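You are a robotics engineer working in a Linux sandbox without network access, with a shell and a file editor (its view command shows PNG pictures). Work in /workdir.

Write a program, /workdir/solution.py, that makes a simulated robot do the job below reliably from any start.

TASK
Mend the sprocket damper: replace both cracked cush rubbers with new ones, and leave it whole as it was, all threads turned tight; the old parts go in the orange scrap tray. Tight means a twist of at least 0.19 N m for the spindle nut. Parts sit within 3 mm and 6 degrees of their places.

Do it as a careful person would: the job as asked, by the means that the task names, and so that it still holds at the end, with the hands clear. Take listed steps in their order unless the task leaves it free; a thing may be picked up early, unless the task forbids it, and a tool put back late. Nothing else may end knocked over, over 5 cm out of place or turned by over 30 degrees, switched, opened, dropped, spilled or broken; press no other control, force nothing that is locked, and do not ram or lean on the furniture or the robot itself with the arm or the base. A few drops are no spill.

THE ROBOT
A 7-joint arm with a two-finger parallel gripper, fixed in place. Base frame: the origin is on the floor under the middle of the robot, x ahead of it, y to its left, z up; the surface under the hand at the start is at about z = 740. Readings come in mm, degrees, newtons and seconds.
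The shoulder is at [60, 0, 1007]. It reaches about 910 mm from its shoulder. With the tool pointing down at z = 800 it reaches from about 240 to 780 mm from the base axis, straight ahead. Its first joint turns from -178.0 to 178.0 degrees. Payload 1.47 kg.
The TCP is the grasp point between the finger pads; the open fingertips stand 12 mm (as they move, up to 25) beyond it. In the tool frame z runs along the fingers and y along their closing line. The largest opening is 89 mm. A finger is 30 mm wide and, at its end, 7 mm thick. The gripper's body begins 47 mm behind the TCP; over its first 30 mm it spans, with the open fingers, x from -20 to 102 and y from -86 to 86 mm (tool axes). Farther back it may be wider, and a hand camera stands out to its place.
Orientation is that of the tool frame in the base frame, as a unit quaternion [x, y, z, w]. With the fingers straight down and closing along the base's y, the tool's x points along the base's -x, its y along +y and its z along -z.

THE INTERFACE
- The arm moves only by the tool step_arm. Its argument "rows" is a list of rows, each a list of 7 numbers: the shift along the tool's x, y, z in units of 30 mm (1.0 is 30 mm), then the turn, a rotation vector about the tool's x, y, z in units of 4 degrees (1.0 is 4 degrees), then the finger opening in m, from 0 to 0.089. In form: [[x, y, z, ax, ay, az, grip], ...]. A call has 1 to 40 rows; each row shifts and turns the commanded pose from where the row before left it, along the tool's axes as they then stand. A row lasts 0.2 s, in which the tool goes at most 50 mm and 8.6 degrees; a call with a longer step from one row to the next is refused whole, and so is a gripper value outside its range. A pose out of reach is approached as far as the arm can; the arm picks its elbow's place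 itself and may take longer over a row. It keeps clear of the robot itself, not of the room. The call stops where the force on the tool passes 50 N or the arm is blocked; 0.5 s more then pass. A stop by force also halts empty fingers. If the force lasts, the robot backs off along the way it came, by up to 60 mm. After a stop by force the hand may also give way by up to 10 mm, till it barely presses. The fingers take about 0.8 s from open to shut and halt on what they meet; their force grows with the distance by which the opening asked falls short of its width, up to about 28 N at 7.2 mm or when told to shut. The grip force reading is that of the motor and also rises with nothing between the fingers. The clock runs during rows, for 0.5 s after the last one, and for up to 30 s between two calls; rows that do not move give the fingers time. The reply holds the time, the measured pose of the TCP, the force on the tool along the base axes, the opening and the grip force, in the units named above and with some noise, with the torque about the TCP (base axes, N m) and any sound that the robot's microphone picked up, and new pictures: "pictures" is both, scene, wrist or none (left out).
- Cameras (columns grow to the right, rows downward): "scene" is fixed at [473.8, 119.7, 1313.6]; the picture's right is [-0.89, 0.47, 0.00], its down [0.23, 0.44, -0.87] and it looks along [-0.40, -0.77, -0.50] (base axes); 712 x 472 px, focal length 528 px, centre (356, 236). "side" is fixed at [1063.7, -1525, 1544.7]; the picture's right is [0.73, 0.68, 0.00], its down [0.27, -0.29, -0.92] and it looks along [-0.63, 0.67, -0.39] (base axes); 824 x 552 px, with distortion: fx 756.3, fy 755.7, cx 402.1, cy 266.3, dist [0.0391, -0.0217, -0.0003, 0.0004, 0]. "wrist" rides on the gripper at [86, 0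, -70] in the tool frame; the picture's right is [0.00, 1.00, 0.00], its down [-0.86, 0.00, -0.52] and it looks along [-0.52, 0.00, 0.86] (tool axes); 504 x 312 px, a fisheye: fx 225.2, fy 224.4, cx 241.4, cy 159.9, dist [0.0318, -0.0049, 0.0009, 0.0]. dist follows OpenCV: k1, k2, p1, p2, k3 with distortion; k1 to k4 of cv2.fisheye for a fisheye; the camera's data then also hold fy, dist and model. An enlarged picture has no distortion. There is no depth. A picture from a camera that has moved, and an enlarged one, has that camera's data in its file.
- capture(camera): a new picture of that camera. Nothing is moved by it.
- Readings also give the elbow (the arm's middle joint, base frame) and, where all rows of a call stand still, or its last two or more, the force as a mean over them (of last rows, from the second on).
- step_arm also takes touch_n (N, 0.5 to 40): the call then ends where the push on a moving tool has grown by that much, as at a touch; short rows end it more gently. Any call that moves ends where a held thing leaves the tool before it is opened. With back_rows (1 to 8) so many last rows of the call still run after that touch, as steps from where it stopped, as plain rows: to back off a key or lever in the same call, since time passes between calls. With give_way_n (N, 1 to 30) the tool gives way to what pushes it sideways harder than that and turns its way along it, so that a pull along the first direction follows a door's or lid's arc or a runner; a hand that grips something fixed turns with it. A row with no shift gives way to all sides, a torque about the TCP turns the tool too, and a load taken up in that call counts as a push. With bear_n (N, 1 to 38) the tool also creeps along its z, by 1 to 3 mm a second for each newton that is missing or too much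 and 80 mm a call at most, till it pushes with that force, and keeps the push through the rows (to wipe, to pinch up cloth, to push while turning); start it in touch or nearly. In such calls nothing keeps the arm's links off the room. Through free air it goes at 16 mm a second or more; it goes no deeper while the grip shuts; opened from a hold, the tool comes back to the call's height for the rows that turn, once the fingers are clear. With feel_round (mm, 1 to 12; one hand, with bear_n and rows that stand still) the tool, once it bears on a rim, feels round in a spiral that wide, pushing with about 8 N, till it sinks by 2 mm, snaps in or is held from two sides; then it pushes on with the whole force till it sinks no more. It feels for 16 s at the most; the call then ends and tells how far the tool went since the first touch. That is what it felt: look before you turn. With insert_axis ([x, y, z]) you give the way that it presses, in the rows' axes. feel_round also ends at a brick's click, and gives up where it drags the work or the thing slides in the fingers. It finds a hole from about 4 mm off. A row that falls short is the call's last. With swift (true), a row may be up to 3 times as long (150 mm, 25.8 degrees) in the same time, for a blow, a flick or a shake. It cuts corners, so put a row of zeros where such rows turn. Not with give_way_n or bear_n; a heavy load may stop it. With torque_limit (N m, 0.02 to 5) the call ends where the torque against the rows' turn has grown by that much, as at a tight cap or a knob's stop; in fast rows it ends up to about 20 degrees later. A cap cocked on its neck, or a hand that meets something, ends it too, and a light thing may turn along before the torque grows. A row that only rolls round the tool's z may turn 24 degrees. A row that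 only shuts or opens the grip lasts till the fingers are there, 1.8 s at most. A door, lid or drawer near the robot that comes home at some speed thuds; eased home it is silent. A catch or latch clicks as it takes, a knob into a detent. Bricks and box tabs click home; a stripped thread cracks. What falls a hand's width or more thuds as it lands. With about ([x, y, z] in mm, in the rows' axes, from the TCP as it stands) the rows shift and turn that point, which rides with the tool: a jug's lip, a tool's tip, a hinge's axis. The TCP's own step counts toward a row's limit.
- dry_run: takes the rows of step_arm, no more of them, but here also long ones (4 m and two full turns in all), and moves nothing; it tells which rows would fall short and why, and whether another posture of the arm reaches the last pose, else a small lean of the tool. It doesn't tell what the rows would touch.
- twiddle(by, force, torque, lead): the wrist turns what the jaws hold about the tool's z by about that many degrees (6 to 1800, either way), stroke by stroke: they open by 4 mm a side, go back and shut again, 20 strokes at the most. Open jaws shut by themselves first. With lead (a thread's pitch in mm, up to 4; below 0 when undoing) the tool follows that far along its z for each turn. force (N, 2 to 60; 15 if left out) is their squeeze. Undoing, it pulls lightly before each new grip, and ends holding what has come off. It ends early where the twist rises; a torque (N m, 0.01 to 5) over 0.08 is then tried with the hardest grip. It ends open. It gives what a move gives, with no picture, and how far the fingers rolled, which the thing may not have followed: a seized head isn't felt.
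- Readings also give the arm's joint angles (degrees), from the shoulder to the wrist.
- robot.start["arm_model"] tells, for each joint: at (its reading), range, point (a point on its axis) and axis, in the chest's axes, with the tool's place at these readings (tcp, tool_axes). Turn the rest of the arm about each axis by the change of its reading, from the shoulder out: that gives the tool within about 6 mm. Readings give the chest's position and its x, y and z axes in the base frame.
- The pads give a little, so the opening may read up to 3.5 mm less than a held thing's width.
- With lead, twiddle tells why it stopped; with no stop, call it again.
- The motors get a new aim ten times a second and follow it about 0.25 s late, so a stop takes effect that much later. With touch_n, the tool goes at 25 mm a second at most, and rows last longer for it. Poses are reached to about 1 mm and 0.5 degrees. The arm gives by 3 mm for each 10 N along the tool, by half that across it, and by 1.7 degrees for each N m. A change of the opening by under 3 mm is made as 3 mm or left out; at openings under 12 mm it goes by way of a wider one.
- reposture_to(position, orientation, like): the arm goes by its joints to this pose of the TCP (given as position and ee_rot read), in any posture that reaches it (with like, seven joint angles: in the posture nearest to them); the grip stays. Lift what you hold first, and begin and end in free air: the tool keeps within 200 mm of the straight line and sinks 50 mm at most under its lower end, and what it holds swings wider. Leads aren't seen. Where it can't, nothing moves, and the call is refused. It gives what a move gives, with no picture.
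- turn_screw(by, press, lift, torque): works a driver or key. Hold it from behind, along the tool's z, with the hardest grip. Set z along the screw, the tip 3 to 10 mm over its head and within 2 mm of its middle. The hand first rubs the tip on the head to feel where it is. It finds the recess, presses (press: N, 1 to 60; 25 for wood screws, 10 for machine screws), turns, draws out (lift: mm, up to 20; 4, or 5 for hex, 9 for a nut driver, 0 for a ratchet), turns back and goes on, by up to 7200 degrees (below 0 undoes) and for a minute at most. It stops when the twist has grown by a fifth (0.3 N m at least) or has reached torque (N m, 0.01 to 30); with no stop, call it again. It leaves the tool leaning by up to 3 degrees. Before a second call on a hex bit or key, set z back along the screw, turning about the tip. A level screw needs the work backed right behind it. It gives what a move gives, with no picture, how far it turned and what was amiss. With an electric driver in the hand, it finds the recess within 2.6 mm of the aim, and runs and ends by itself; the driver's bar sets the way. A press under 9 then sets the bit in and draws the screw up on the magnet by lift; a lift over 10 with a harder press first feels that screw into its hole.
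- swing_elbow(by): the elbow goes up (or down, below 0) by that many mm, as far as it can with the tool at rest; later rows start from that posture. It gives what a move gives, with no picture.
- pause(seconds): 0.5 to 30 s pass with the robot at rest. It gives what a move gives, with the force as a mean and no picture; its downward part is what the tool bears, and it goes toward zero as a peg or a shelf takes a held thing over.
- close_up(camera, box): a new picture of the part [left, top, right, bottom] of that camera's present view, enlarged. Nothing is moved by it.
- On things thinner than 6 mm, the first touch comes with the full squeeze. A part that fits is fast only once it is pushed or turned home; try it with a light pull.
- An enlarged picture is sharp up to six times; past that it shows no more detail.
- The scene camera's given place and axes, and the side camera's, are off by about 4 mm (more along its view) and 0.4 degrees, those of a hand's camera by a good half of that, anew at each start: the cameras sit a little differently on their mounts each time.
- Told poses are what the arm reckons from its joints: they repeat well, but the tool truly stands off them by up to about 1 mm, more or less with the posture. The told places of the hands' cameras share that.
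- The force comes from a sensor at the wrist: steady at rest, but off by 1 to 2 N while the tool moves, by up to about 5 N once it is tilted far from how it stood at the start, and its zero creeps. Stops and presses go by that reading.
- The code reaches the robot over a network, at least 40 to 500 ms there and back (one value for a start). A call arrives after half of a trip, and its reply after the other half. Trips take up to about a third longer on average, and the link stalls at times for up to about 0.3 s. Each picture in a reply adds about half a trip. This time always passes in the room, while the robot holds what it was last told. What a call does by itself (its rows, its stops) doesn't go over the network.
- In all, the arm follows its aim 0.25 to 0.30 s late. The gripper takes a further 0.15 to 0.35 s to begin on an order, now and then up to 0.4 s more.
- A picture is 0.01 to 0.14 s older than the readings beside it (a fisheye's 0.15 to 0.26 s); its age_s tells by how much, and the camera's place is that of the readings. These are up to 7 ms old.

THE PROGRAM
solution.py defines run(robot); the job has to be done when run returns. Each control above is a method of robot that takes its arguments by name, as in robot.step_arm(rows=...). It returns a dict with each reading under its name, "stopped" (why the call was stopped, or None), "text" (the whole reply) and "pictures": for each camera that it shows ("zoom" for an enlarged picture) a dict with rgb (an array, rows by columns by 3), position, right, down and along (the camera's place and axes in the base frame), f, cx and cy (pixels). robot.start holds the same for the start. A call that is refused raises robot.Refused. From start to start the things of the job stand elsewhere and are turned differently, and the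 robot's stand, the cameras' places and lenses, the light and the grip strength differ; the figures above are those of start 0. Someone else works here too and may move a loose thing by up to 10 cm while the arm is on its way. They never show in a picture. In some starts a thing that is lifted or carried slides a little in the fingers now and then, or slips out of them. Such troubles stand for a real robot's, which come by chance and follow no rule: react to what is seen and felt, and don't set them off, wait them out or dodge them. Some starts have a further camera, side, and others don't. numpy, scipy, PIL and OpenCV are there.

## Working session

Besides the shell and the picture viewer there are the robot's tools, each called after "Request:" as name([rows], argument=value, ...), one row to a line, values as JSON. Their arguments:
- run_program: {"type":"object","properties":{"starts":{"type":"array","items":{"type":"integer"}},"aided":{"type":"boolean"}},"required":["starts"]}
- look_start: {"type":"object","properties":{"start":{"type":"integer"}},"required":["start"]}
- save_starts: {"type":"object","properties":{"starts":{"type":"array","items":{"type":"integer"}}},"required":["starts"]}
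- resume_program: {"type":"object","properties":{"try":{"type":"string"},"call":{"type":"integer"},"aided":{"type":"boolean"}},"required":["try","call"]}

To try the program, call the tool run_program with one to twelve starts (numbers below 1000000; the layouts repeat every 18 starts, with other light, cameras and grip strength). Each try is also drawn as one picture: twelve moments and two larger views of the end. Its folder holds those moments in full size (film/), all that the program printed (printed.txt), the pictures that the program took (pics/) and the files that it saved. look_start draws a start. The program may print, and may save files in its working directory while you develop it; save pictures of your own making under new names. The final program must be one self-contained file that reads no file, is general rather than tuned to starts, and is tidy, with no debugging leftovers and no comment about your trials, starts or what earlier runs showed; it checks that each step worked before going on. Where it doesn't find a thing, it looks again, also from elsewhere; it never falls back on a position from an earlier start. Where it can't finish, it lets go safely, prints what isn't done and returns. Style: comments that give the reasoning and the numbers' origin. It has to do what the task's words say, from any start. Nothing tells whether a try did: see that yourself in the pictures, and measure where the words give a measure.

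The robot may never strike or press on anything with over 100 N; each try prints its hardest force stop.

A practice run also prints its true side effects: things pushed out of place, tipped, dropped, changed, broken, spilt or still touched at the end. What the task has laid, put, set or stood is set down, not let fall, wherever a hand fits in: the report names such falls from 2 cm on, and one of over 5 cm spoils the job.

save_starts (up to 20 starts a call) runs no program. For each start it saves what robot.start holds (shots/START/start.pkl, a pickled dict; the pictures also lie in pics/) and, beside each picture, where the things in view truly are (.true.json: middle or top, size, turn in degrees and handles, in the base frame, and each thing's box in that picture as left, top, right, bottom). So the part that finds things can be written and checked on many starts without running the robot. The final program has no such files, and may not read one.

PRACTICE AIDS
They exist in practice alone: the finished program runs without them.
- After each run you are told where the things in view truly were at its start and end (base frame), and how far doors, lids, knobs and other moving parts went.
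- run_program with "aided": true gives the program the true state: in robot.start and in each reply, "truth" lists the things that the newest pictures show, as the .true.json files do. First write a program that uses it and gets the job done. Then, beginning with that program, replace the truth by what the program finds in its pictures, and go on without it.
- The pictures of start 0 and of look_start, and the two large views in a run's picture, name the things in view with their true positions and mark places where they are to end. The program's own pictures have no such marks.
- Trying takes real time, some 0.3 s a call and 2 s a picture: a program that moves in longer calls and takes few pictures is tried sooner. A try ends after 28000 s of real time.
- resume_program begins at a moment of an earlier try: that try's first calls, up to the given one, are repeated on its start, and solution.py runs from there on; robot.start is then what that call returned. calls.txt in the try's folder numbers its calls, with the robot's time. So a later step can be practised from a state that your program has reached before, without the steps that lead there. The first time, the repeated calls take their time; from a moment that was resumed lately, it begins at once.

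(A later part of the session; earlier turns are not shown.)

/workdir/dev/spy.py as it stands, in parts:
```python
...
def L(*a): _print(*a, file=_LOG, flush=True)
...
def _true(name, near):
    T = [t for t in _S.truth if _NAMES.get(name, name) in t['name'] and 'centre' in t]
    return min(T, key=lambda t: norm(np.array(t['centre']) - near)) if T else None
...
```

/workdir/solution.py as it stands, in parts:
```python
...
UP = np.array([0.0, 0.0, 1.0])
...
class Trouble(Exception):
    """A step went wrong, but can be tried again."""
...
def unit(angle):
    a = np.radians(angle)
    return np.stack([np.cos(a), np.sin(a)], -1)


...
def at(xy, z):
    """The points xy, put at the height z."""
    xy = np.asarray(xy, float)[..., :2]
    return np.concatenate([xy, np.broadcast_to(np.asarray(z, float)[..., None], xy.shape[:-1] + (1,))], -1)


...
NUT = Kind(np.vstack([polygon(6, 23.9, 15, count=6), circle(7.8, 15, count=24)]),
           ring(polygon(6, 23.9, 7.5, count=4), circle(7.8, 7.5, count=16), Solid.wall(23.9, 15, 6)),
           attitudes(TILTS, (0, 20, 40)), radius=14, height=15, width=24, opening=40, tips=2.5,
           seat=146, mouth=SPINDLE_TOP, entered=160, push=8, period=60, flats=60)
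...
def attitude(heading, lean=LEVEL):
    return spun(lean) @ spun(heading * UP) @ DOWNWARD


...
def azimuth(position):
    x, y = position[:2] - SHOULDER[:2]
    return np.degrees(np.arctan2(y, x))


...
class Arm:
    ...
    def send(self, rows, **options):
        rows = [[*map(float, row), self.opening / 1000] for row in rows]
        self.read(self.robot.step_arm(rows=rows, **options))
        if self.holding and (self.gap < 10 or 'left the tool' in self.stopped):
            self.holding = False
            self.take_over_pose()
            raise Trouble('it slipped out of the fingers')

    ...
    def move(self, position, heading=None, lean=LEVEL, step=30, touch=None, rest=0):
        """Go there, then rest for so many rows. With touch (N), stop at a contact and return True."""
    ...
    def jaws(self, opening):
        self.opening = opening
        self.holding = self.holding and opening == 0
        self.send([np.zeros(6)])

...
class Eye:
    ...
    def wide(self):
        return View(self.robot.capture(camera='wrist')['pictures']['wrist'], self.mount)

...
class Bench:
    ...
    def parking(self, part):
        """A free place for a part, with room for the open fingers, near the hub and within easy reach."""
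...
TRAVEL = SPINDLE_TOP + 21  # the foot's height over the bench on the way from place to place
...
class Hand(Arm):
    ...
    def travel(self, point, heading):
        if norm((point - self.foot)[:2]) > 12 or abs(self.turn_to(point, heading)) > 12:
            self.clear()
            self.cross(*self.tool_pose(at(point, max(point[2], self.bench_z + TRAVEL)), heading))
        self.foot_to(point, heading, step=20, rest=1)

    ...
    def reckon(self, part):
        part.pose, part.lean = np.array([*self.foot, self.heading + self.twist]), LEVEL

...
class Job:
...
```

Request:
run_program(starts=[100,109,110,111,112,113,114,115,116,117])

```text
start 100: the program ran to its end; ended at 849 s after 304 calls; force stops 0; side effects: none; picture: runs/033_start100/film.png
truly, at the start (base frame, mm): black cush rubber middle [496.0, 107.0, 753.0], turned -139.0 degrees; black cush rubber middle [549.0, 256.0, 819.0], turned -90.0 degrees; black cush rubber middle [658.0, 126.0, 753.0], turned 6.0 degrees; black cush rubber middle [599.0, 188.0, 819.0], turned -90.0 degrees; sprocket carrier middle [585.0, 230.0, 840.0], turned -90.0 degrees; wheel spacer middle [585.0, 230.0, 874.0], turned -90.0 degrees; spindle washer middle [585.0, 230.0, 884.0], turned -90.0 degrees; spindle nut middle [585.0, 230.0, 893.0], turned -90.0 degrees; cracked cush rubber middle [599.0, 272.0, 819.0], turned -90.0 degrees; cracked cush rubber middle [549.0, 204.0, 819.0], turned -90.0 degrees; w scrap top [605.0, 6.0, 744.0], turned -104.0 degrees; orange scrap tray middle [605.0, 6.0, 755.0], turned -104.0 degrees
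truly, at the end (base frame, mm): black cush rubber middle [599.0, 272.0, 819.0], turned -115.0 degrees; black cush rubber middle [549.0, 256.0, 819.0], turned -90.0 degrees; black cush rubber middle [550.0, 204.0, 819.0], turned -29.0 degrees; black cush rubber middle [599.0, 188.0, 819.0], turned -90.0 degrees; sprocket carrier middle [585.0, 230.0, 840.0], turned -90.0 degrees; wheel spacer middle [585.0, 230.0, 874.0], turned -36.0 degrees; spindle washer middle [585.0, 230.0, 884.0], turned -105.0 degrees; spindle nut middle [585.0, 230.0, 893.0], turned 9.0 degrees; cracked cush rubber middle [602.0, -18.0, 757.0], turned 65.0 degrees; cracked cush rubber middle [613.0, 32.0, 757.0], turned -81.0 degrees; w scrap top [605.0, 6.0, 744.0], turned -104.0 degrees; orange scrap tray middle [605.0, 6.0, 755.0], turned -104.0 degrees; sprocket damper leaflet middle [794.0, 265.0, 873.0], turned -88.0 degrees
Done: both rubbers are replaced, the nut is tight, and the old rubbers are in the tray.

start 109: the program ran to its end; ended at 1037 s after 334 calls; force stops 0; side effects: none; picture: runs/033_start109/film.png
truly, at the start (base frame, mm): black cush rubber middle [274.0, -343.0, 753.0], turned 85.0 degrees; black cush rubber middle [506.0, -400.0, 819.0], turned 180.0 degrees; black cush rubber middle [462.0, -289.0, 753.0], turned 10.0 degrees; black cush rubber middle [438.0, -449.0, 819.0], turned 180.0 degrees; sprocket carrier middle [480.0, -435.0, 840.0], turned 180.0 degrees; wheel spacer middle [480.0, -435.0, 874.0], turned 180.0 degrees; spindle washer middle [480.0, -435.0, 884.0], turned 180.0 degrees; spindle nut middle [480.0, -435.0, 893.0], turned 180.0 degrees; cracked cush rubber middle [454.0, -399.0, 819.0], turned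 180.0 degrees; w scrap top [260.0, -463.0, 744.0], turned -179.0 degrees; orange scrap tray middle [260.0, -463.0, 755.0], turned -179.0 degrees
truly, at the end (base frame, mm): black cush rubber middle [522.0, -449.0, 819.0], turned 119.0 degrees; black cush rubber middle [506.0, -400.0, 819.0], turned 179.0 degrees; black cush rubber middle [455.0, -399.0, 819.0], turned -1.0 degrees; black cush rubber middle [438.0, -449.0, 819.0], turned 180.0 degrees; sprocket carrier middle [480.0, -435.0, 840.0], turned 179.0 degrees; wheel spacer middle [480.0, -435.0, 874.0], turned 165.0 degrees; spindle washer middle [480.0, -435.0, 884.0], turned -177.0 degrees; spindle nut middle [480.0, -435.0, 893.0], turned -66.0 degrees; cracked cush rubber middle [290.0, -466.0, 757.0], turned 166.0 degrees; cracked cush rubber middle [232.0, -465.0, 757.0], turned 24.0 degrees; w scrap top [260.0, -463.0, 744.0], turned -179.0 degrees; orange scrap tray middle [260.0, -463.0, 755.0], turned -179.0 degrees; sprocket damper leaflet middle [431.0, -647.0, 873.0], turned 179.0 degrees
spacer: the fingers shut to 0.0 mm
Done: both rubbers are replaced, the nut is tight, and the old rubbers are in the tray.

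start 110: the program ran to its end; ended at 894 s after 302 calls; force stops 0; side effects: none; picture: runs/033_start110/film.png
truly, at the start (base frame, mm): black cush rubber middle [421.0, 49.0, 753.0], turned 73.0 degrees; black cush rubber middle [420.0, 287.0, 819.0], turned -45.0 degrees; black cush rubber middle [409.0, 126.0, 753.0], turned 167.0 degrees; black cush rubber middle [502.0, 273.0, 819.0], turned -45.0 degrees; sprocket carrier middle [463.0, 293.0, 840.0], turned -45.0 degrees; wheel spacer middle [463.0, 293.0, 874.0], turned -45.0 degrees; spindle washer middle [463.0, 293.0, 884.0], turned -45.0 degrees; spindle nut middle [463.0, 293.0, 893.0], turned -45.0 degrees; cracked cush rubber middle [443.0, 333.0, 819.0], turned -45.0 degrees; cracked cush rubber middle [456.0, 250.0, 819.0], turned -45.0 degrees; w scrap top [562.0, 125.0, 744.0], turned -48.0 degrees; sprocket damper leaflet middle [598.0, 443.0, 873.0], turned -47.0 degrees; orange scrap tray middle [562.0, 125.0, 755.0], turned -48.0 degrees
truly, at the end (base frame, mm): black cush rubber middle [457.0, 250.0, 819.0], turned 167.0 degrees; black cush rubber middle [420.0, 287.0, 819.0], turned -45.0 degrees; black cush rubber middle [443.0, 333.0, 819.0], turned -179.0 degrees; black cush rubber middle [502.0, 274.0, 819.0], turned -45.0 degrees; sprocket carrier middle [464.0, 293.0, 840.0], turned -44.0 degrees; wheel spacer middle [463.0, 293.0, 874.0], turned -51.0 degrees; spindle washer middle [463.0, 293.0, 884.0], turned -45.0 degrees; spindle nut middle [463.0, 293.0, 893.0], turned -151.0 degrees; cracked cush rubber middle [579.0, 108.0, 757.0], turned -5.0 degrees; cracked cush rubber middle [540.0, 141.0, 757.0], turned -25.0 degrees; w scrap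 top [562.0, 125.0, 744.0], turned -48.0 degrees; orange scrap tray middle [562.0, 125.0, 755.0], turned -48.0 degrees; sprocket damper leaflet middle [598.0, 443.0, 873.0], turned -47.0 degrees
Done: both rubbers are replaced, the nut is tight, and the old rubbers are in the tray.

start 111: the program ran to its end; ended at 952 s after 306 calls; force stops 0; side effects: none; picture: runs/033_start111/film.png
truly, at the start (base frame, mm): black cush rubber middle [408.0, -61.0, 753.0], turned -42.0 degrees; black cush rubber middle [535.0, -322.0, 819.0], turned 135.0 degrees; black cush rubber middle [492.0, -157.0, 753.0], turned -136.0 degrees; black cush rubber middle [452.0, -309.0, 819.0], turned 135.0 degrees; sprocket carrier middle [492.0, -329.0, 840.0], turned 135.0 degrees; wheel spacer middle [492.0, -329.0, 874.0], turned 135.0 degrees; spindle washer middle [492.0, -329.0, 884.0], turned 135.0 degrees; spindle nut middle [492.0, -329.0, 893.0], turned 135.0 degrees; cracked cush rubber middle [511.0, -368.0, 819.0], turned 135.0 degrees; cracked cush rubber middle [498.0, -285.0, 819.0], turned 135.0 degrees; w scrap top [350.0, -186.0, 744.0], turned 138.0 degrees; orange scrap tray middle [350.0, -186.0, 755.0], turned 138.0 degrees
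truly, at the end (base frame, mm): black cush rubber middle [512.0, -368.0, 819.0], turned -64.0 degrees; black cush rubber middle [535.0, -322.0, 819.0], turned 135.0 degrees; black cush rubber middle [499.0, -285.0, 819.0], turned -156.0 degrees; black cush rubber middle [452.0, -309.0, 819.0], turned 135.0 degrees; sprocket carrier middle [492.0, -329.0, 840.0], turned 134.0 degrees; wheel spacer middle [491.0, -329.0, 874.0], turned -169.0 degrees; spindle washer middle [492.0, -328.0, 884.0], turned 119.0 degrees; spindle nut middle [492.0, -329.0, 893.0], turned 123.0 degrees; cracked cush rubber middle [341.0, -165.0, 757.0], turned 126.0 degrees; cracked cush rubber middle [370.0, -204.0, 757.0], turned -15.0 degrees; w scrap top [350.0, -186.0, 744.0], turned 138.0 degrees; orange scrap tray middle [350.0, -186.0, 755.0], turned 138.0 degrees; sprocket damper leaflet middle [327.0, -454.0, 873.0], turned 137.0 degrees
Done: both rubbers are replaced, the nut is tight, and the old rubbers are in the tray.

start 112: the program ran to its end; ended at 945 s after 302 calls; force stops 0; side effects: none; picture: runs/033_start112/film.png
truly, at the start (base frame, mm): black cush rubber middle [-40.0, -548.0, 753.0], turned 71.0 degrees; black cush rubber middle [145.0, -561.0, 819.0], turned -135.0 degrees; black cush rubber middle [-128.0, -630.0, 753.0], turned 127.0 degrees; black cush rubber middle [132.0, -644.0, 819.0], turned -135.0 degrees; sprocket carrier middle [152.0, -605.0, 840.0], turned -135.0 degrees; wheel spacer middle [152.0, -605.0, 874.0], turned -135.0 degrees; spindle washer middle [152.0, -605.0, 884.0], turned -135.0 degrees; spindle nut middle [152.0, -605.0, 893.0], turned -135.0 degrees; cracked cush rubber middle [191.0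, -585.0, 819.0], turned -135.0 degrees; cracked cush rubber middle [109.0, -598.0, 819.0], turned -135.0 degrees; w scrap top [35.0, -743.0, 744.0], turned -146.0 degrees
truly, at the end (base frame, mm): black cush rubber middle [192.0, -585.0, 819.0], turned -14.0 degrees; black cush rubber middle [145.0, -561.0, 819.0], turned -135.0 degrees; black cush rubber middle [109.0, -598.0, 819.0], turned 146.0 degrees; black cush rubber middle [132.0, -644.0, 819.0], turned -135.0 degrees; sprocket carrier middle [152.0, -605.0, 840.0], turned -136.0 degrees; wheel spacer middle [152.0, -604.0, 874.0], turned -137.0 degrees; spindle washer middle [152.0, -604.0, 884.0], turned 142.0 degrees; spindle nut middle [152.0, -605.0, 893.0], turned -132.0 degrees; cracked cush rubber middle [48.0, -711.0, 757.0], turned 78.0 degrees; cracked cush rubber middle [3.0, -744.0, 757.0], turned -70.0 degrees; w scrap top [35.0, -743.0, 744.0], turned -146.0 degrees; orange scrap tray middle [35.0, -743.0, 755.0], turned -146.0 degrees; sprocket damper leaflet middle [306.0, -745.0, 873.0], turned -135.0 degrees
Done: both rubbers are replaced, the nut is tight, and the old rubbers are in the tray.

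start 113: the program ran to its end; ended at 917 s after 308 calls; force stops 0; side effects: none; picture: runs/033_start113/film.png
truly, at the start (base frame, mm): black cush rubber middle [228.0, -327.0, 753.0], turned 54.0 degrees; black cush rubber middle [506.0, -400.0, 819.0], turned 180.0 degrees; black cush rubber middle [284.0, -313.0, 753.0], turned 163.0 degrees; sprocket carrier middle [480.0, -435.0, 840.0], turned 180.0 degrees; wheel spacer middle [480.0, -435.0, 874.0], turned 180.0 degrees; spindle washer middle [480.0, -435.0, 884.0], turned 180.0 degrees; spindle nut middle [480.0, -435.0, 893.0], turned 180.0 degrees; cracked cush rubber middle [522.0, -449.0, 819.0], turned 180.0 degrees; cracked cush rubber middle [454.0, -399.0, 819.0], turned 180.0 degrees; w scrap top [276.0, -471.0, 744.0], turned 168.0 degrees
truly, at the end (base frame, mm): black cush rubber middle [522.0, -449.0, 819.0], turned 89.0 degrees; black cush rubber middle [506.0, -400.0, 819.0], turned 180.0 degrees; black cush rubber middle [455.0, -400.0, 819.0], turned 147.0 degrees; sprocket carrier middle [480.0, -435.0, 840.0], turned 179.0 degrees; wheel spacer middle [480.0, -435.0, 874.0], turned 141.0 degrees; spindle washer middle [479.0, -435.0, 884.0], turned -172.0 degrees; spindle nut middle [480.0, -435.0, 893.0], turned -2.0 degrees; cracked cush rubber middle [250.0, -476.0, 757.0], turned -21.0 degrees; cracked cush rubber middle [300.0, -478.0, 757.0], turned 15.0 degrees; w scrap top [276.0, -471.0, 744.0], turned 168.0 degrees; orange scrap tray middle [276.0, -471.0, 755.0], turned 168.0 degrees; sprocket damper leaflet middle [519.0, -652.0, 873.0], turned -180.0 degrees
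Done: both rubbers are replaced, the nut is tight, and the old rubbers are in the tray.

start 114: the program ran to its end; ended at 937 s after 327 calls; force stops 0; side effects: none; picture: runs/033_start114/film.png
truly, at the start (base frame, mm): black cush rubber middle [431.0, 4.0, 753.0], turned 173.0 degrees; black cush rubber middle [549.0, 256.0, 819.0], turned -90.0 degrees; black cush rubber middle [437.0, 262.0, 753.0], turned 141.0 degrees; black cush rubber middle [599.0, 188.0, 819.0], turned -90.0 degrees; sprocket carrier middle [585.0, 230.0, 840.0], turned -90.0 degrees; wheel spacer middle [585.0, 230.0, 874.0], turned -90.0 degrees; spindle washer middle [585.0, 230.0, 884.0], turned -90.0 degrees; spindle nut middle [585.0, 230.0, 893.0], turned -90.0 degrees; cracked cush rubber middle [549.0, 204.0, 819.0], turned -90.0 degrees; w scrap top [586.0, 35.0, 744.0], turned -79.0 degrees; orange scrap tray middle [586.0, 35.0, 755.0], turned -79.0 degrees
truly, at the end (base frame, mm): black cush rubber middle [599.0, 272.0, 819.0], turned 176.0 degrees; black cush rubber middle [549.0, 256.0, 819.0], turned -90.0 degrees; black cush rubber middle [550.0, 204.0, 819.0], turned 107.0 degrees; black cush rubber middle [599.0, 188.0, 819.0], turned -90.0 degrees; sprocket carrier middle [585.0, 230.0, 840.0], turned -90.0 degrees; wheel spacer middle [585.0, 230.0, 874.0], turned -107.0 degrees; spindle washer middle [585.0, 230.0, 884.0], turned -77.0 degrees; spindle nut middle [585.0, 230.0, 893.0], turned 9.0 degrees; cracked cush rubber middle [593.0, 9.0, 757.0], turned -93.0 degrees; cracked cush rubber middle [583.0, 62.0, 757.0], turned -64.0 degrees; w scrap top [586.0, 35.0, 744.0], turned -79.0 degrees; orange scrap tray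 middle [586.0, 35.0, 755.0], turned -79.0 degrees; sprocket damper leaflet middle [793.0, 236.0, 873.0], turned -89.0 degrees
washer: it slipped out of the fingers
Done: both rubbers are replaced, the nut is tight, and the old rubbers are in the tray.

start 115: the program ran to its end; ended at 960 s after 357 calls; force stops 0; side effects: none; picture: runs/033_start115/film.png
truly, at the start (base frame, mm): black cush rubber middle [291.0, 327.0, 753.0], turned 165.0 degrees; black cush rubber middle [399.0, 506.0, 819.0], turned -90.0 degrees; black cush rubber middle [244.0, 215.0, 753.0], turned 167.0 degrees; black cush rubber middle [449.0, 438.0, 819.0], turned -90.0 degrees; sprocket carrier middle [435.0, 480.0, 840.0], turned -90.0 degrees; wheel spacer middle [435.0, 480.0, 874.0], turned -90.0 degrees; spindle washer middle [435.0, 480.0, 884.0], turned -90.0 degrees; spindle nut middle [435.0, 480.0, 893.0], turned -90.0 degrees; cracked cush rubber middle [399.0, 454.0, 819.0], turned -90.0 degrees; w scrap top [448.0, 292.0, 744.0], turned 123.0 degrees; orange scrap tray middle [448.0, 292.0, 755.0], turned 123.0 degrees
truly, at the end (base frame, mm): black cush rubber middle [449.0, 522.0, 819.0], turned 144.0 degrees; black cush rubber middle [399.0, 506.0, 819.0], turned -90.0 degrees; black cush rubber middle [400.0, 455.0, 819.0], turned 151.0 degrees; black cush rubber middle [449.0, 438.0, 819.0], turned -90.0 degrees; sprocket carrier middle [435.0, 480.0, 840.0], turned -90.0 degrees; wheel spacer middle [435.0, 480.0, 874.0], turned -36.0 degrees; spindle washer middle [435.0, 480.0, 884.0], turned -96.0 degrees; spindle nut middle [435.0, 480.0, 893.0], turned -12.0 degrees; cracked cush rubber middle [461.0, 271.0, 757.0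], turned 109.0 degrees; cracked cush rubber middle [433.0, 317.0, 757.0], turned -31.0 degrees; w scrap top [448.0, 292.0, 744.0], turned 123.0 degrees; orange scrap tray middle [448.0, 292.0, 755.0], turned 123.0 degrees; sprocket damper leaflet middle [647.0, 525.0, 873.0], turned -90.0 degrees
spacer: it slipped out of the fingers
Done: both rubbers are replaced, the nut is tight, and the old rubbers are in the tray.

start 116: the program ran to its end; ended at 864 s after 303 calls; force stops 0; side effects: none; picture: runs/033_start116/film.png
truly, at the start (base frame, mm): black cush rubber middle [276.0, 302.0, 753.0], turned 135.0 degrees; black cush rubber middle [399.0, 506.0, 819.0], turned -90.0 degrees; black cush rubber middle [272.0, 422.0, 753.0], turned 170.0 degrees; sprocket carrier middle [435.0, 480.0, 840.0], turned -90.0 degrees; wheel spacer middle [435.0, 480.0, 874.0], turned -90.0 degrees; spindle washer middle [435.0, 480.0, 884.0], turned -90.0 degrees; spindle nut middle [435.0, 480.0, 893.0], turned -90.0 degrees; cracked cush rubber middle [449.0, 522.0, 819.0], turned -90.0 degrees; cracked cush rubber middle [399.0, 454.0, 819.0], turned -90.0 degrees; w scrap top [437.0, 254.0, 744.0], turned -88.0 degrees
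truly, at the end (base frame, mm): black cush rubber middle [400.0, 455.0, 819.0], turned 100.0 degrees; black cush rubber middle [399.0, 506.0, 819.0], turned -90.0 degrees; black cush rubber middle [449.0, 522.0, 819.0], turned -180.0 degrees; sprocket carrier middle [435.0, 480.0, 840.0], turned -91.0 degrees; wheel spacer middle [435.0, 480.0, 874.0], turned -116.0 degrees; spindle washer middle [435.0, 480.0, 884.0], turned -120.0 degrees; spindle nut middle [435.0, 480.0, 893.0], turned -4.0 degrees; cracked cush rubber middle [439.0, 226.0, 757.0], turned 81.0 degrees; cracked cush rubber middle [438.0, 285.0, 757.0], turned -66.0 degrees; w scrap top [437.0, 254.0, 744.0], turned -88.0 degrees; orange scrap tray middle [437.0, 254.0, 755.0], turned -88.0 degrees; sprocket damper leaflet middle [635.0, 479.0, 873.0], turned -88.0 degrees
Done: both rubbers are replaced, the nut is tight, and the old rubbers are in the tray.

start 117: the program ran to its end; ended at 1020 s after 363 calls; force stops 0; side effects: none; picture: runs/033_start117/film.png
truly, at the start (base frame, mm): black cush rubber middle [324.0, 432.0, 753.0], turned -77.0 degrees; black cush rubber middle [44.0, 549.0, 819.0], turned 0.0 degrees; black cush rubber middle [158.0, 460.0, 753.0], turned -71.0 degrees; black cush rubber middle [112.0, 599.0, 819.0], turned 0.0 degrees; sprocket carrier middle [70.0, 585.0, 840.0], turned 0.0 degrees; wheel spacer middle [70.0, 585.0, 874.0], turned 0.0 degrees; spindle washer middle [70.0, 585.0, 884.0], turned 0.0 degrees; spindle nut middle [70.0, 585.0, 893.0], turned 0.0 degrees; cracked cush rubber middle [96.0, 549.0, 819.0], turned 0.0 degrees; w scrap top [281.0, 559.0, 744.0], turned -131.0 degrees
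truly, at the end (base frame, mm): black cush rubber middle [96.0, 549.0, 819.0], turned -99.0 degrees; black cush rubber middle [44.0, 549.0, 819.0], turned 0.0 degrees; black cush rubber middle [28.0, 599.0, 819.0], turned -23.0 degrees; black cush rubber middle [112.0, 599.0, 819.0], turned 0.0 degrees; sprocket carrier middle [70.0, 585.0, 840.0], turned -1.0 degrees; wheel spacer middle [70.0, 585.0, 874.0], turned -12.0 degrees; spindle washer middle [70.0, 585.0, 884.0], turned 6.0 degrees; spindle nut middle [70.0, 585.0, 893.0], turned 89.0 degrees; cracked cush rubber middle [264.0, 540.0, 757.0], turned 95.0 degrees; cracked cush rubber middle [298.0, 579.0, 757.0], turned 75.0 degrees; w scrap top [281.0, 559.0, 744.0], turned -131.0 degrees; orange scrap tray middle [281.0, 559.0, 755.0], turned -131.0 degrees; sprocket damper leaflet middle [70.0, 801.0, 873.0], turned 0.0 degrees
new rubber: the fingers shut to 0.0 mm
nut: it slipped out of the fingers
Done: both rubbers are replaced, the nut is tight, and the old rubbers are in the tray.
```

```bash
cd /workdir && cat > dev/flip.py <<'EOF'

# ---------------- dev: lay the nut on its side until it comes up flipped ----------------
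_fit = Job.fit; _n = [0]
def _fit2(j, part):
    h, b = j.hand, j.bench
    if part.kind is NUT:
        j.scout.eye.wide(); t = _true('nut', h.foot)
        L('  DROP? nut', t and t['tilt'])
        if _n[0] < 7 and not (t and t['tilt'] > 150):
            _n[0] += 1
            xy = b.parking(part); z = b.z + 30
            heading = max(azimuth(xy) + np.array([-90, 90]), key=lambda a: unit(a) @ (b.hub - xy))
            h.travel(at(xy, b.z + TRAVEL), heading)
            lean = at(unit(heading - 90), 0) * 66
            h.move(at(xy, b.z + TRAVEL + 20) - attitude(heading, lean) @ h.offset, heading, lean)
            h.move(at(xy, z) - attitude(heading, lean) @ h.offset, heading, lean, touch=4)
            h.jaws(89); h.send([np.zeros(6)] * 5)
            h.reckon(part); part.place = 'lost'
            h.move(h.position + 170 * UP, lean=lean, touch=10)
            j.setbacks = 0
            raise Trouble('DROP')
    _fit(j, part)
Job.fit = _fit2
EOF
cat src/*.py dev/spy.py dev/flip.py > solution.py; grep -h -E "FOUND" runs/033_*/log.txt | cut -c1-150; for f in runs/033_*/log.txt; do echo $f $(grep -c repo $f) $(grep -o "q1 [-+][0-9]*" $f | awk '{v=$2<0?-$2:$2; if(NR>3&&v>m)m=v} END{print m}'); done
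```

```text
  FOUND ON SEAT carrier True [585.9 229.4 813.9  -0. ] seat [585.9 229.4 813.9  -0. ] score 0.72
  FOUND ON SEAT carrier True [ 480.3 -435.3  813.6   52.8] seat [ 480.3 -435.3  813.6   54.1] score 0.71
  FOUND spacer score 0.78 loose [ 238.3 -342.8  746.5] tilt 2 None
  FOUND ON SEAT carrier True [462.9 294.6 814.   45.5] seat [462.9 294.6 814.   44.8] score 0.58
  FOUND ON SEAT carrier True [ 491.  -328.5  814.1    7.8] seat [ 491.  -328.5  814.1    8.6] score 0.74
  FOUND ON SEAT carrier True [ 152.7 -603.4  813.7   26.3] seat [ 152.7 -603.4  813.7   26.8] score 0.61
  FOUND ON SEAT carrier True [ 480.  -434.3  814.1   53.6] seat [ 480.  -434.3  814.1   54.2] score 0.59
  FOUND ON SEAT carrier True [584.8 230.3 814.   -0.8] seat [584.8 230.3 814.   -0.4] score 0.73
  FOUND washer score 0.96 loose [449.4 196.2 740.9] tilt 0 None
  FOUND new rubber score 0.80 loose [244.7 214.7 752.1] tilt 4 None
  FOUND ON SEAT carrier True [436.  479.1 813.5  -0.9] seat [436.  479.1 813.5  -0.4] score 0.68
  FOUND spacer score 0.79 loose [343.2 265.  746.6] tilt 2 None
  FOUND ON SEAT carrier True [434.4 479.7 813.7  -0.6] seat [434.4 479.7 813.7  -0.1] score 0.74
  FOUND new rubber score 0.83 loose [269.4 431.1 753.1] tilt 2 None
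  FOUND ON SEAT carrier True [ 70.  584.9 813.6  17.2] seat [ 70.  584.9 813.6  17.9] score 0.64
  FOUND nut score 0.88 loose [ 75.1 444.9 746.5] tilt 0 None
runs/033_start100/log.txt 2 48
runs/033_start109/log.txt 1 +76
runs/033_start110/log.txt 0 42
runs/033_start111/log.txt 2 50
runs/033_start112/log.txt 1 +49
runs/033_start113/log.txt 2 +47
runs/033_start114/log.txt 1 58
runs/033_start115/log.txt 4 +66
runs/033_start116/log.txt 1 58
runs/033_start117/log.txt 1 77
```

Request:
run_program(starts=[2,7], aided=true)

```text
start 2: the program ran to its end; ended at 1259 s after 575 calls; force stops 0; side effects: w spindle washer on the floor; picture: runs/034_start2/film.png
truly, at the start (base frame, mm): black cush rubber middle [421.0, 49.0, 753.0], turned 73.0 degrees; black cush rubber middle [420.0, 286.0, 819.0], turned -45.0 degrees; black cush rubber middle [409.0, 126.0, 753.0], turned 167.0 degrees; black cush rubber middle [502.0, 273.0, 819.0], turned -45.0 degrees; sprocket carrier middle [463.0, 293.0, 840.0], turned -45.0 degrees; wheel spacer middle [463.0, 293.0, 874.0], turned -45.0 degrees; spindle washer middle [463.0, 293.0, 884.0], turned -45.0 degrees; spindle nut middle [463.0, 293.0, 893.0], turned -45.0 degrees; cracked cush rubber middle [456.0, 250.0, 819.0], turned -45.0 degrees; w scrap top [562.0, 124.0, 744.0], turned -48.0 degrees; sprocket damper leaflet middle [598.0, 443.0, 873.0], turned -47.0 degrees; orange scrap tray middle [562.0, 124.0, 755.0], turned -48.0 degrees
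truly, at the end (base frame, mm): black cush rubber middle [457.0, 250.0, 819.0], turned 113.0 degrees; black cush rubber middle [420.0, 286.0, 819.0], turned -45.0 degrees; black cush rubber middle [443.0, 333.0, 819.0], turned -177.0 degrees; black cush rubber middle [502.0, 273.0, 819.0], turned -45.0 degrees; sprocket carrier middle [463.0, 293.0, 840.0], turned -45.0 degrees; wheel spacer middle [463.0, 293.0, 874.0], turned -133.0 degrees; spindle washer middle [1125.0, -306.0, 18.0], turned 137.0 degrees; spindle nut middle [347.0, 218.0, 747.0], turned -160.0 degrees; cracked cush rubber middle [582.0, 106.0, 757.0], turned 0.0 degrees; cracked cush rubber middle [539.0, 141.0, 757.0], turned -25.0 degrees; w scrap top [562.0, 124.0, 744.0], turned -48.0 degrees; orange scrap tray middle [562.0, 124.0, 755.0], turned -48.0 degrees; sprocket damper leaflet middle [605.0, 467.0, 873.0], turned -42.0 degrees
washer: the fingers shut to 0.0 mm
washer: the fingers did not come down beside it
washer: the fingers did not come down beside it
washer: the fingers did not come down beside it
washer: the fingers did not come down beside it
washer: the fingers shut to 0.0 mm
washer: the fingers shut to 0.0 mm
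washer: the fingers shut to 0.0 mm
Not done: the washer was not found. the washer is not fitted; the nut is not fitted

start 7: the program ran to its end; ended at 1981 s after 736 calls; force stops 0; side effects: none; picture: runs/034_start7/film.png
truly, at the start (base frame, mm): black cush rubber middle [291.0, 327.0, 753.0], turned 165.0 degrees; black cush rubber middle [399.0, 506.0, 819.0], turned -90.0 degrees; black cush rubber middle [244.0, 215.0, 753.0], turned 167.0 degrees; black cush rubber middle [449.0, 438.0, 819.0], turned -90.0 degrees; sprocket carrier middle [435.0, 480.0, 840.0], turned -90.0 degrees; wheel spacer middle [435.0, 480.0, 874.0], turned -90.0 degrees; spindle washer middle [435.0, 480.0, 884.0], turned -90.0 degrees; spindle nut middle [435.0, 480.0, 893.0], turned -90.0 degrees; cracked cush rubber middle [399.0, 454.0, 819.0], turned -90.0 degrees; w scrap top [448.0, 292.0, 744.0], turned 123.0 degrees
truly, at the end (base frame, mm): black cush rubber middle [449.0, 522.0, 819.0], turned 86.0 degrees; black cush rubber middle [399.0, 506.0, 819.0], turned -90.0 degrees; black cush rubber middle [400.0, 454.0, 819.0], turned -158.0 degrees; black cush rubber middle [449.0, 438.0, 819.0], turned -90.0 degrees; sprocket carrier middle [435.0, 480.0, 840.0], turned -90.0 degrees; wheel spacer middle [435.0, 480.0, 874.0], turned -85.0 degrees; spindle washer middle [435.0, 480.0, 884.0], turned -97.0 degrees; spindle nut middle [435.0, 480.0, 893.0], turned 79.0 degrees; cracked cush rubber middle [467.0, 269.0, 757.0], turned 111.0 degrees; cracked cush rubber middle [437.0, 315.0, 757.0], turned -30.0 degrees; w scrap top [448.0, 292.0, 744.0], turned 123.0 degrees; orange scrap tray middle [448.0, 292.0, 755.0], turned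 123.0 degrees; sprocket damper leaflet middle [647.0, 525.0, 873.0], turned -90.0 degrees
new rubber: the fingers shut to 0.0 mm
washer: it slipped out of the fingers
nut: DROP
nut: DROP
nut: DROP
nut: DROP
nut: DROP
nut: DROP
nut: DROP
Done: both rubbers are replaced, the nut is tight, and the old rubbers are in the tray.
```

```bash
cd /workdir && n=$(grep -n "washer: the fingers shut" runs/034_start2/log.txt | head -1 | cut -d: -f1); sed -n "$((n-10)),\$p" runs/034_start2/log.txt | grep -v "gap 8[89]" | cut -c1-190 | head -130; grep -E "DROP\?|FOUND nut" runs/034_start7/log.txt | cut -c1-150
```

```text
> pick_up washer #246 t641
  HEAD 260 room 20 [687.9 163.2 740.5]
      #247 t645 step 11  [687.9, 164.1, 953.4] F [0.0, 0.1, 0.0] gap 50.0 0.0 q1 -0 q7 114.7 ez 1204  
      #248 t648 step 7  [687.8, 163.1, 839.7] F [-0.2, 0.3, -0.1] gap 50.0 0.0 q1 -0 q7 114.5 ez 1186  
  SIGHT washer [(array([687.9, 163.2, 740.5,   0. ]), np.float32(0.97180897))] [688.1 163.3 740.5   0. ] ('true', [688.0, 162.0, 742.0], 0, 'err', array([0.1, 1.3]))
      #250 t650 step 5  [688.3, 162.6, 781.3] F [-0.2, 0.3, -0.2] gap 50.0 0.1 q1 +0 q7 114.5 ez 1168  
      #251 t651 step 2  [688.2, 162.7, 781.4] F [-0.2, 0.2, -0.1] gap 50.0 0.1 q1 +0 q7 114.5 ez 1168  
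      #252 t654 step 12 {'touch_n': 2} [688.6, 162.7, 762.8] F [0.0, -0.1, 0.2] gap 50.0 0.0 q1 +0 q7 114.5 ez 1159 row 12: TOUCH now lies on the row's line, as far along as th 
      #253 t656 step 1  [688.0, 164.0, 764.5] F [-1.3, 0.7, 2.8] gap 0.0 23.2 q1 +0 q7 114.4 ez 1161  
      #254 t657 step 1  [688.0, 162.6, 763.1] F [0.1, 0.0, 0.7] gap 49.7 0.0 q1 +0 q7 114.3 ez 1161  
!! washer: the fingers shut to 0.0 mm
      #255 t666 step 20 {'touch_n': 20} [687.9, 162.2, 953.0] F [0.2, -0.1, -0.3] gap 49.7 0.1 q1 +1 q7 114.0 ez 1208  
> find washer #255 t666
> hunt washer #255 t666
  GUESS washer stand [688.1 163.3] 0.83 [755.4 217.6 739.9] t1 | 0.40 [591.8  63.8 763.6] t73 | 0.35 [589.3 106.9 777.9] t25 | 0.33 [632.5 126.  756.1] t74 ('true', [755.0, 216.0, 742.0], 0)
  FOUND washer score 0.96 loose [755.3 217.7 741.6] tilt 1 ('true', [755.0, 216.0, 742.0], 0, 'err', array([ 0.3,  1.7, -0.4]))
> pick_up washer #274 t696
  HEAD 375 room 4 [755.3 217.7 740.5]
      #275 t700 step 15  [750.5, 215.4, 951.9] F [-0.5, -0.1, 0.1] gap 49.7 0.1 q1 -9 q7 8.0 ez 1171  
      #276 t702 step 7  [752.7, 217.0, 839.3] F [-0.6, -0.5, 1.5] gap 49.7 0.4 q1 -8 q7 8.3 ez 1122  
  SIGHT washer [(array([755.3, 216.7, 740.5,   0. ]), np.float32(0.97992957))] [755.3 216.5 740.5   0. ] ('true', [755.0, 216.0, 742.0], 0, 'err', array([0.3, 0.5]))
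      #278 t705 step 5  [752.7, 215.0, 782.4] F [-0.2, 0.4, -0.2] gap 49.7 0.0 q1 -7 q7 8.3 ez 1098  
      #279 t707 step 2  [752.9, 216.2, 780.3] F [-0.3, -0.1, -0.2] gap 49.7 0.2 q1 -7 q7 8.3 ez 1095  
      #280 t708 step 11 {'touch_n': 2} [753.1, 216.0, 780.4] F [-0.4, 0.2, 0.0] gap 49.7 0.2 q1 -7 q7 8.3 ez 1096 row 2: TOUCH now lies on the row's line, as far along as the 
!! washer: the fingers did not come down beside it
      #281 t715 step 18 {'touch_n': 20} [752.0, 216.5, 952.3] F [-0.1, 0.1, 0.3] gap 49.7 0.0 q1 -7 q7 7.4 ez 1161  
> find washer #281 t715
> hunt washer #281 t715
  GUESS washer stand [755.3 216.5] 0.89 [755.6 217.6 740. ] t1 | 0.35 [793.4 177.8 754.2] t82 | 0.34 [683.2 275.9 758.5] t68 | 0.25 [680.7 316.6 757.6] t73 ('true', [755.0, 216.0, 742.0], 0)
  FOUND washer score 0.96 loose [755.5 217.5 741.1] tilt 0 ('true', [755.0, 216.0, 742.0], 0, 'err', array([ 0.5,  1.5, -0.9]))
> pick_up washer #300 t748
  HEAD 300 room 21 [755.5 217.5 740.5]
      #301 t750 step 6  [750.9, 215.8, 952.8] F [0.1, 0.2, -0.3] gap 49.7 0.0 q1 -1 q7 78.1 ez 1172  
      #302 t752 step 7  [751.6, 216.9, 839.5] F [-0.2, 0.3, -0.1] gap 49.7 0.0 q1 -1 q7 78.0 ez 1127  
  SIGHT washer scores 0.97 0.07 [755.3 217.  740.5   0. ] ('true', [755.0, 216.0, 742.0], 0, 'err', array([0.3, 1. ]))
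      #304 t754 step 5  [752.8, 216.1, 781.3] F [-0.7, 0.3, 0.3] gap 49.7 0.0 q1 -2 q7 78.8 ez 1099  
      #305 t757 step 12 {'touch_n': 2} [752.5, 216.1, 766.0] F [-0.5, 0.1, 0.4] gap 49.7 0.1 q1 -2 q7 78.8 ez 1093 row 11: TOUCH now lies on the row's line, as far along as th 
!! washer: the fingers did not come down beside it
      #306 t765 step 19 {'touch_n': 20} [751.9, 215.4, 953.0] F [-0.1, 0.3, 0.3] gap 49.7 0.1 q1 -2 q7 78.2 ez 1166  
> find washer #306 t765
> hunt washer #306 t765
  GUESS washer stand [755.3 217. ] 0.84 [755.6 217.6 740.4] t2 | 0.37 [683.  275.9 758.6] t67 | 0.24 [680.8 315.7 757.6] t73 | 0.17 [794.6 179.3 752.3] t72 ('true', [755.0, 216.0, 742.0], 0)
  FOUND washer score 0.95 loose [755.5 217.6 741.8] tilt 1 ('true', [755.0, 216.0, 742.0], 0, 'err', array([ 0.5,  1.6, -0.2]))
> pick_up washer #325 t796
  HEAD 295 room 24 [755.5 217.6 740.5]
      #326 t798 step 5  [750.9, 216.4, 953.0] F [-0.5, -0.6, -0.1] gap 49.7 0.1 q1 -2 q7 83.6 ez 1173  
      #327 t800 step 7  [752.7, 216.6, 840.2] F [-0.6, 0.3, 0.0] gap 49.7 0.1 q1 -2 q7 83.5 ez 1126  
  SIGHT washer scores 0.97 0.07 [755.3 216.9 740.5   0. ] ('true', [755.0, 216.0, 742.0], 0, 'err', array([0.3, 0.9]))
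      #329 t802 step 5  [752.2, 216.0, 781.2] F [-0.3, -0.1, 0.1] gap 49.7 0.0 q1 -1 q7 83.5 ez 1102  
      #330 t804 step 11 {'touch_n': 2} [753.0, 216.1, 766.2] F [-0.1, 0.1, 0.8] gap 49.7 0.0 q1 -1 q7 83.4 ez 1094 row 9: TOUCH now lies on the row's line, as far along as the 
!! washer: the fingers did not come down beside it
      #331 t813 step 19 {'touch_n': 20} [753.3, 216.7, 953.1] F [-0.6, -0.1, 0.2] gap 49.7 0.0 q1 -1 q7 83.0 ez 1159  
> find washer #331 t813
> hunt washer #331 t813
  GUESS washer stand [755.3 216.9] 0.84 [755.6 217.5 740.1] t1 | 0.28 [683.8 276.1 759.8] t66 | 0.24 [679.9 316.3 759.1] t73 | 0.21 [644.4 107.2 759.2] t76 ('true', [755.0, 216.0, 742.0], 0)
  FOUND washer score 0.95 loose [755.3 217.7 741.8] tilt 0 ('true', [755.0, 216.0, 742.0], 0, 'err', array([ 0.3,  1.7, -0.2]))
> pick_up washer #350 t843
  HEAD 380 room 5 [755.3 217.7 740.5]
      #351 t847 step 16  [750.4, 216.7, 952.7] F [0.0, -0.5, 0.3] gap 49.7 0.1 q1 -8 q7 2.3 ez 1172  
      #352 t849 step 7  [752.9, 216.1, 839.8] F [-0.5, 0.2, 0.2] gap 49.7 0.2 q1 -7 q7 2.8 ez 1125  
  SIGHT washer [(array([755.3, 216.7, 740.5,   0. ]), np.float32(0.97956294))] [755.4 216.8 740.5   0. ] ('true', [755.0, 216.0, 742.0], 0, 'err', array([0.4, 0.8]))
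      #354 t851 step 5  [752.9, 216.1, 781.8] F [-0.3, 0.2, -0.2] gap 49.7 0.0 q1 -6 q7 2.9 ez 1097  
      #355 t854 step 12 {'touch_n': 2} [753.0, 215.8, 766.0] F [-0.3, 0.2, 0.3] gap 49.7 0.2 q1 -6 q7 2.8 ez 1089 row 11: TOUCH now lies on the row's line, as far along as th 
!! washer: the fingers did not come down beside it
      #356 t862 step 19 {'touch_n': 20} [753.1, 214.9, 953.2] F [-0.4, -0.2, -0.3] gap 49.7 0.0 q1 -7 q7 1.8 ez 1159  
> find washer #356 t862
> hunt washer #356 t862
  GUESS washer stand [755.4 216.8] 0.88 [755.7 217.7 740.1] t1 | 0.36 [682.4 279.4 757.8] t68 | 0.21 [669.1 304.1 755.6] t70 | 0.21 [644.8 107.4 758.4] t76 ('true', [755.0, 216.0, 742.0], 0)
  FOUND washer score 0.96 loose [755.5 217.6 741.4] tilt 0 ('true', [755.0, 216.0, 742.0], 0, 'err', array([ 0.5,  1.6, -0.6]))
> pick_up washer #375 t894
  HEAD 385 room 4 [755.5 217.6 740.5]
      #376 t899 step 17  [750.0, 216.4, 953.6] F [-0.4, -0.3, 0.2] gap 49.7 0.1 q1 -8 q7 -2.9 ez 1172  
      #377 t901 step 7  [752.5, 217.2, 840.7] F [-0.3, 0.0, 0.2] gap 49.7 0.1 q1 -7 q7 -2.7 ez 1125  
  SIGHT washer [(array([755.5, 216.6, 740.5,   0. ]), np.float32(0.9808172))] [755.5 216.5 740.5   0. ] ('true', [755.0, 216.0, 742.0], 0, 'err', array([0.5, 0.5]))
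      #379 t903 step 5  [752.7, 214.8, 781.6] F [-0.2, -0.5, 0.0] gap 49.7 0.0 q1 -6 q7 -2.7 ez 1100  
      #380 t904 step 2  [752.8, 216.2, 781.9] F [-0.4, 0.0, 0.3] gap 49.7 0.1 q1 -6 q7 -2.7 ez 1098  
      #381 t908 step 12 {'touch_n': 2} [753.4, 215.8, 764.7] F [-0.1, -0.4, 0.5] gap 49.7 0.1 q1 -6 q7 -2.3 ez 1089 row 11: TOUCH now lies on the row's line, as far along as th 
      #382 t909 step 1  [753.6, 216.8, 769.6] F [-0.5, 1.9, 5.5] gap 0.0 21.8 q1 -6 q7 -2.2 ez 1090  
      #383 t911 step 1  [753.3, 216.9, 769.2] F [-0.2, -0.1, -0.3] gap 49.7 0.0 q1 -6 q7 -2.3 ez 1091  
!! washer: the fingers shut to 0.0 mm
      #384 t920 step 19 {'touch_n': 20} [752.4, 216.4, 952.5] F [-0.9, -0.4, -0.2] gap 49.7 0.1 q1 -6 q7 -3.2 ez 1161  
> find washer #384 t920
> hunt washer #384 t920
  GUESS washer stand [755.5 216.5] 0.88 [768.  195.1 739.4] t2 | 0.37 [682.2 279.8 757.6] t68 | 0.22 [668.4 305.1 755.6] t71 | 0.16 [766.4 181.2 754.6] t67 ('true', [767.0, 194.0, 742.0], 0)
  FOUND washer score 0.95 loose [767.9 195.1 741.3] tilt 1 ('true', [767.0, 194.0, 742.0], 0, 'err', array([ 0.9,  1.1, -0.7]))
> pick_up washer #403 t952
  HEAD 380 room 11 [767.9 195.1 740.5]
      #404 t956 step 15  [762.7, 193.0, 952.5] F [-0.3, -0.4, 0.1] gap 49.7 0.1 q1 -5 q7 -1.0 ez 1170  
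      #405 t958 step 7  [764.6, 194.7, 839.3] F [0.0, 0.1, 0.0] gap 49.7 0.0 q1 -6 q7 -0.3 ez 1119  
  SIGHT washer [(array([767.9, 194.1, 740.5,   0. ]), np.float32(0.9783727))] [768.  194.3 740.5   0. ] ('true', [767.0, 194.0, 742.0], 0, 'err', array([1. , 0.3]))
      #407 t960 step 5  [764.7, 193.3, 780.8] F [0.3, -0.4, 0.0] gap 49.7 0.0 q1 -6 q7 -0.2 ez 1097  
      #408 t963 step 11 {'touch_n': 2} [764.9, 192.8, 765.1] F [-0.6, -0.4, 0.3] gap 49.7 0.0 q1 -5 q7 0.0 ez 1087 row 10: TOUCH now lies on the row's line, as far along as th 
      #409 t965 step 1  [766.0, 193.6, 769.9] F [0.0, 0.0, 6.0] gap 0.0 22.1 q1 -5 q7 -0.2 ez 1090  
      #410 t967 step 1  [765.8, 193.5, 769.7] F [-0.5, -0.4, -0.2] gap 49.7 0.0 q1 -6 q7 -0.2 ez 1090  
!! washer: the fingers shut to 0.0 mm
      #411 t976 step 19 {'touch_n': 20} [765.4, 194.0, 953.3] F [0.4, -0.3, 0.3] gap 49.7 0.0 q1 -6 q7 -0.7 ez 1165  
> find washer #411 t976
> hunt washer #411 t976
  GUESS washer stand [768.  194.3] 0.90 [778.6 176.  739.8] t0 | 0.42 [874.2 247.  755. ] t81 | 0.33 [682.5 279.6 759.3] t69 | 0.31 [729.1 102.5 754.7] t78 ('true', [778.0, 174.0, 742.0], 0)
  FOUND washer score 0.95 loose [778.8 175.9 741. ] tilt 1 ('true', [778.0, 174.0, 742.0], 0, 'err', array([ 0.8,  1.9, -1. ]))
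> pick_up washer #430 t1008
  HEAD 370 room 7 [778.8 175.9 740.5]
      #431 t1012 step 16  [772.4, 174.7, 952.3] F [-0.5, -0.5, -0.1] gap 49.7 0.1 q1 -5 q7 6.7 ez 1175  
      #432 t1014 step 7  [774.0, 174.6, 839.9] F [-0.1, -0.4, 0.0] gap 49.7 0.1 q1 -5 q7 8.0 ez 1127  
  SIGHT washer scores 0.97 0.12 [778.5 175.3 740.5   0. ] ('true', [778.0, 174.0, 742.0], 0, 'err', array([0.5, 1.3]))
      #434 t1016 step 5  [775.0, 174.5, 780.9] F [-0.3, -0.6, 0.0] gap 49.7 0.2 q1 -5 q7 7.9 ez 1101  
      #435 t1019 step 11 {'touch_n': 2} [775.3, 174.6, 765.0] F [-0.3, -0.2, 0.7] gap 49.7 0.3 q1 -4 q7 7.8 ez 1086 row 10: TOUCH now lies on the row's line, as far along as th 
      #436 t1021 step 1  [776.7, 175.2, 770.3] F [1.1, -0.3, 5.6] gap 0.0 21.8 q1 -4 q7 7.8 ez 1089  
      #437 t1023 step 1  [776.4, 175.4, 770.3] F [-0.3, -0.9, 0.0] gap 49.7 0.1 q1 -4 q7 7.8 ez 1089  
!! washer: the fingers shut to 0.0 mm
      #438 t1031 step 19 {'touch_n': 20} [777.4, 175.3, 952.3] F [-0.7, 0.0, -0.4] gap 49.7 0.2 q1 -4 q7 6.9 ez 1152  heard: thud, thud
> find washer #438 t1031
> hunt washer #438 t1031
  GUESS washer stand [778.5 175.3] 0.43 [694.1  67.1 754.9] t77 | 0.39 [737.5 108.6 754.6] t74 | 0.37 [782.3 153.9 754.1] t76 | 0.36 [750.9 120.5 758.6] t72 ('true', [1125.0, -306.0, 18.0], 
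  GUESS washer stand [648.5 175.3] 0.39 [626.  106.2 760.4] t79 | 0.34 [566.6 193.1 764.6] t66 | 0.32 [586.3 108.7 770.2] t17 | 0.32 [593.8 118.3 756.6] t69 ('true', [1125.0, -306.0, 18.0], 
  GUESS washer stand [713.5  62.7] 0.39 [626.2  -5.4 758.1] t69 | 0.37 [708.8  76.1 760.2] t69 | 0.36 [722.8  89.4 761.6] t69 | 0.32 [606.  -23.8 753.9] t68 ('true', [1125.0, -306.0, 18.0], 
  GUESS washer stand [527.3 242.6] 0.40 [548.2 194.6 767.2] t73 | 0.34 [546.5 156.3 757.6] t65 | 0.33 [466.3 292.5 877.4] t22 | 0.31 [539.8 145.5 773.9] t7 ('true', [1125.0, -306.0, 18.0], 9
  GUESS washer stand [527.3 108. ] 0.46 [579.1  60.6 761.2] t75 | 0.39 [578.8 106.4 773.2] t19 | 0.38 [630.  108.4 758. ] t69 | 0.38 [629.2 108.5 761.4] t68 ('true', [1125.0, -306.0, 18.0], 
  GUESS washer stand [594.6  -8.6] 0.39 [561.8  58.6 762.8] t64 | 0.34 [561.5  60.4 757.4] t65 | 0.32 [628.5 109.1 762.6] t59 | 0.32 [559.8  56.3 757.1] t72 ('true', [1125.0, -306.0, 18.0], 
!! Not done: the washer was not found. the washer is not fitted; the nut is not fitted
> stand_down #574 t1256
  DROP? nut 0
  FOUND nut score 0.80 astray [309.3 354.  751.3] tilt 90 ('true', [309.0, 354.0, 752.0], 90, 'err', array([ 0.3, -0. , -0.7]))
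  DROP? nut 0
  FOUND nut score 0.79 astray [308.2 354.6 751.6] tilt 90 ('true', [308.0, 354.0, 752.0], 90, 'err', array([ 0.2,  0.6, -0.4]))
  DROP? nut 0
  FOUND nut score 0.78 astray [309.5 352.1 752.1] tilt 90 ('true', [309.0, 352.0, 752.0], 90, 'err', array([0.5, 0.1, 0.1]))
  DROP? nut 0
  FOUND nut score 0.79 astray [319.8 366.4 751.8] tilt 90 ('true', [319.0, 366.0, 752.0], 90, 'err', array([ 0.8,  0.4, -0.2]))
  DROP? nut 0
  FOUND nut score 0.80 astray [319.  364.2 751.4] tilt 90 ('true', [319.0, 364.0, 752.0], 90, 'err', array([ 0. ,  0.2, -0.6]))
  DROP? nut 0
  FOUND nut score 0.78 astray [311.1 349.8 751.6] tilt 90 ('true', [310.0, 350.0, 752.0], 90, 'err', array([ 1.1, -0.2, -0.4]))
  DROP? nut 0
  FOUND nut score 0.80 astray [310.5 353.  752. ] tilt 90 ('true', [310.0, 353.0, 752.0], 90, 'err', array([ 0.5, -0. , -0. ]))
  DROP? nut 0
```

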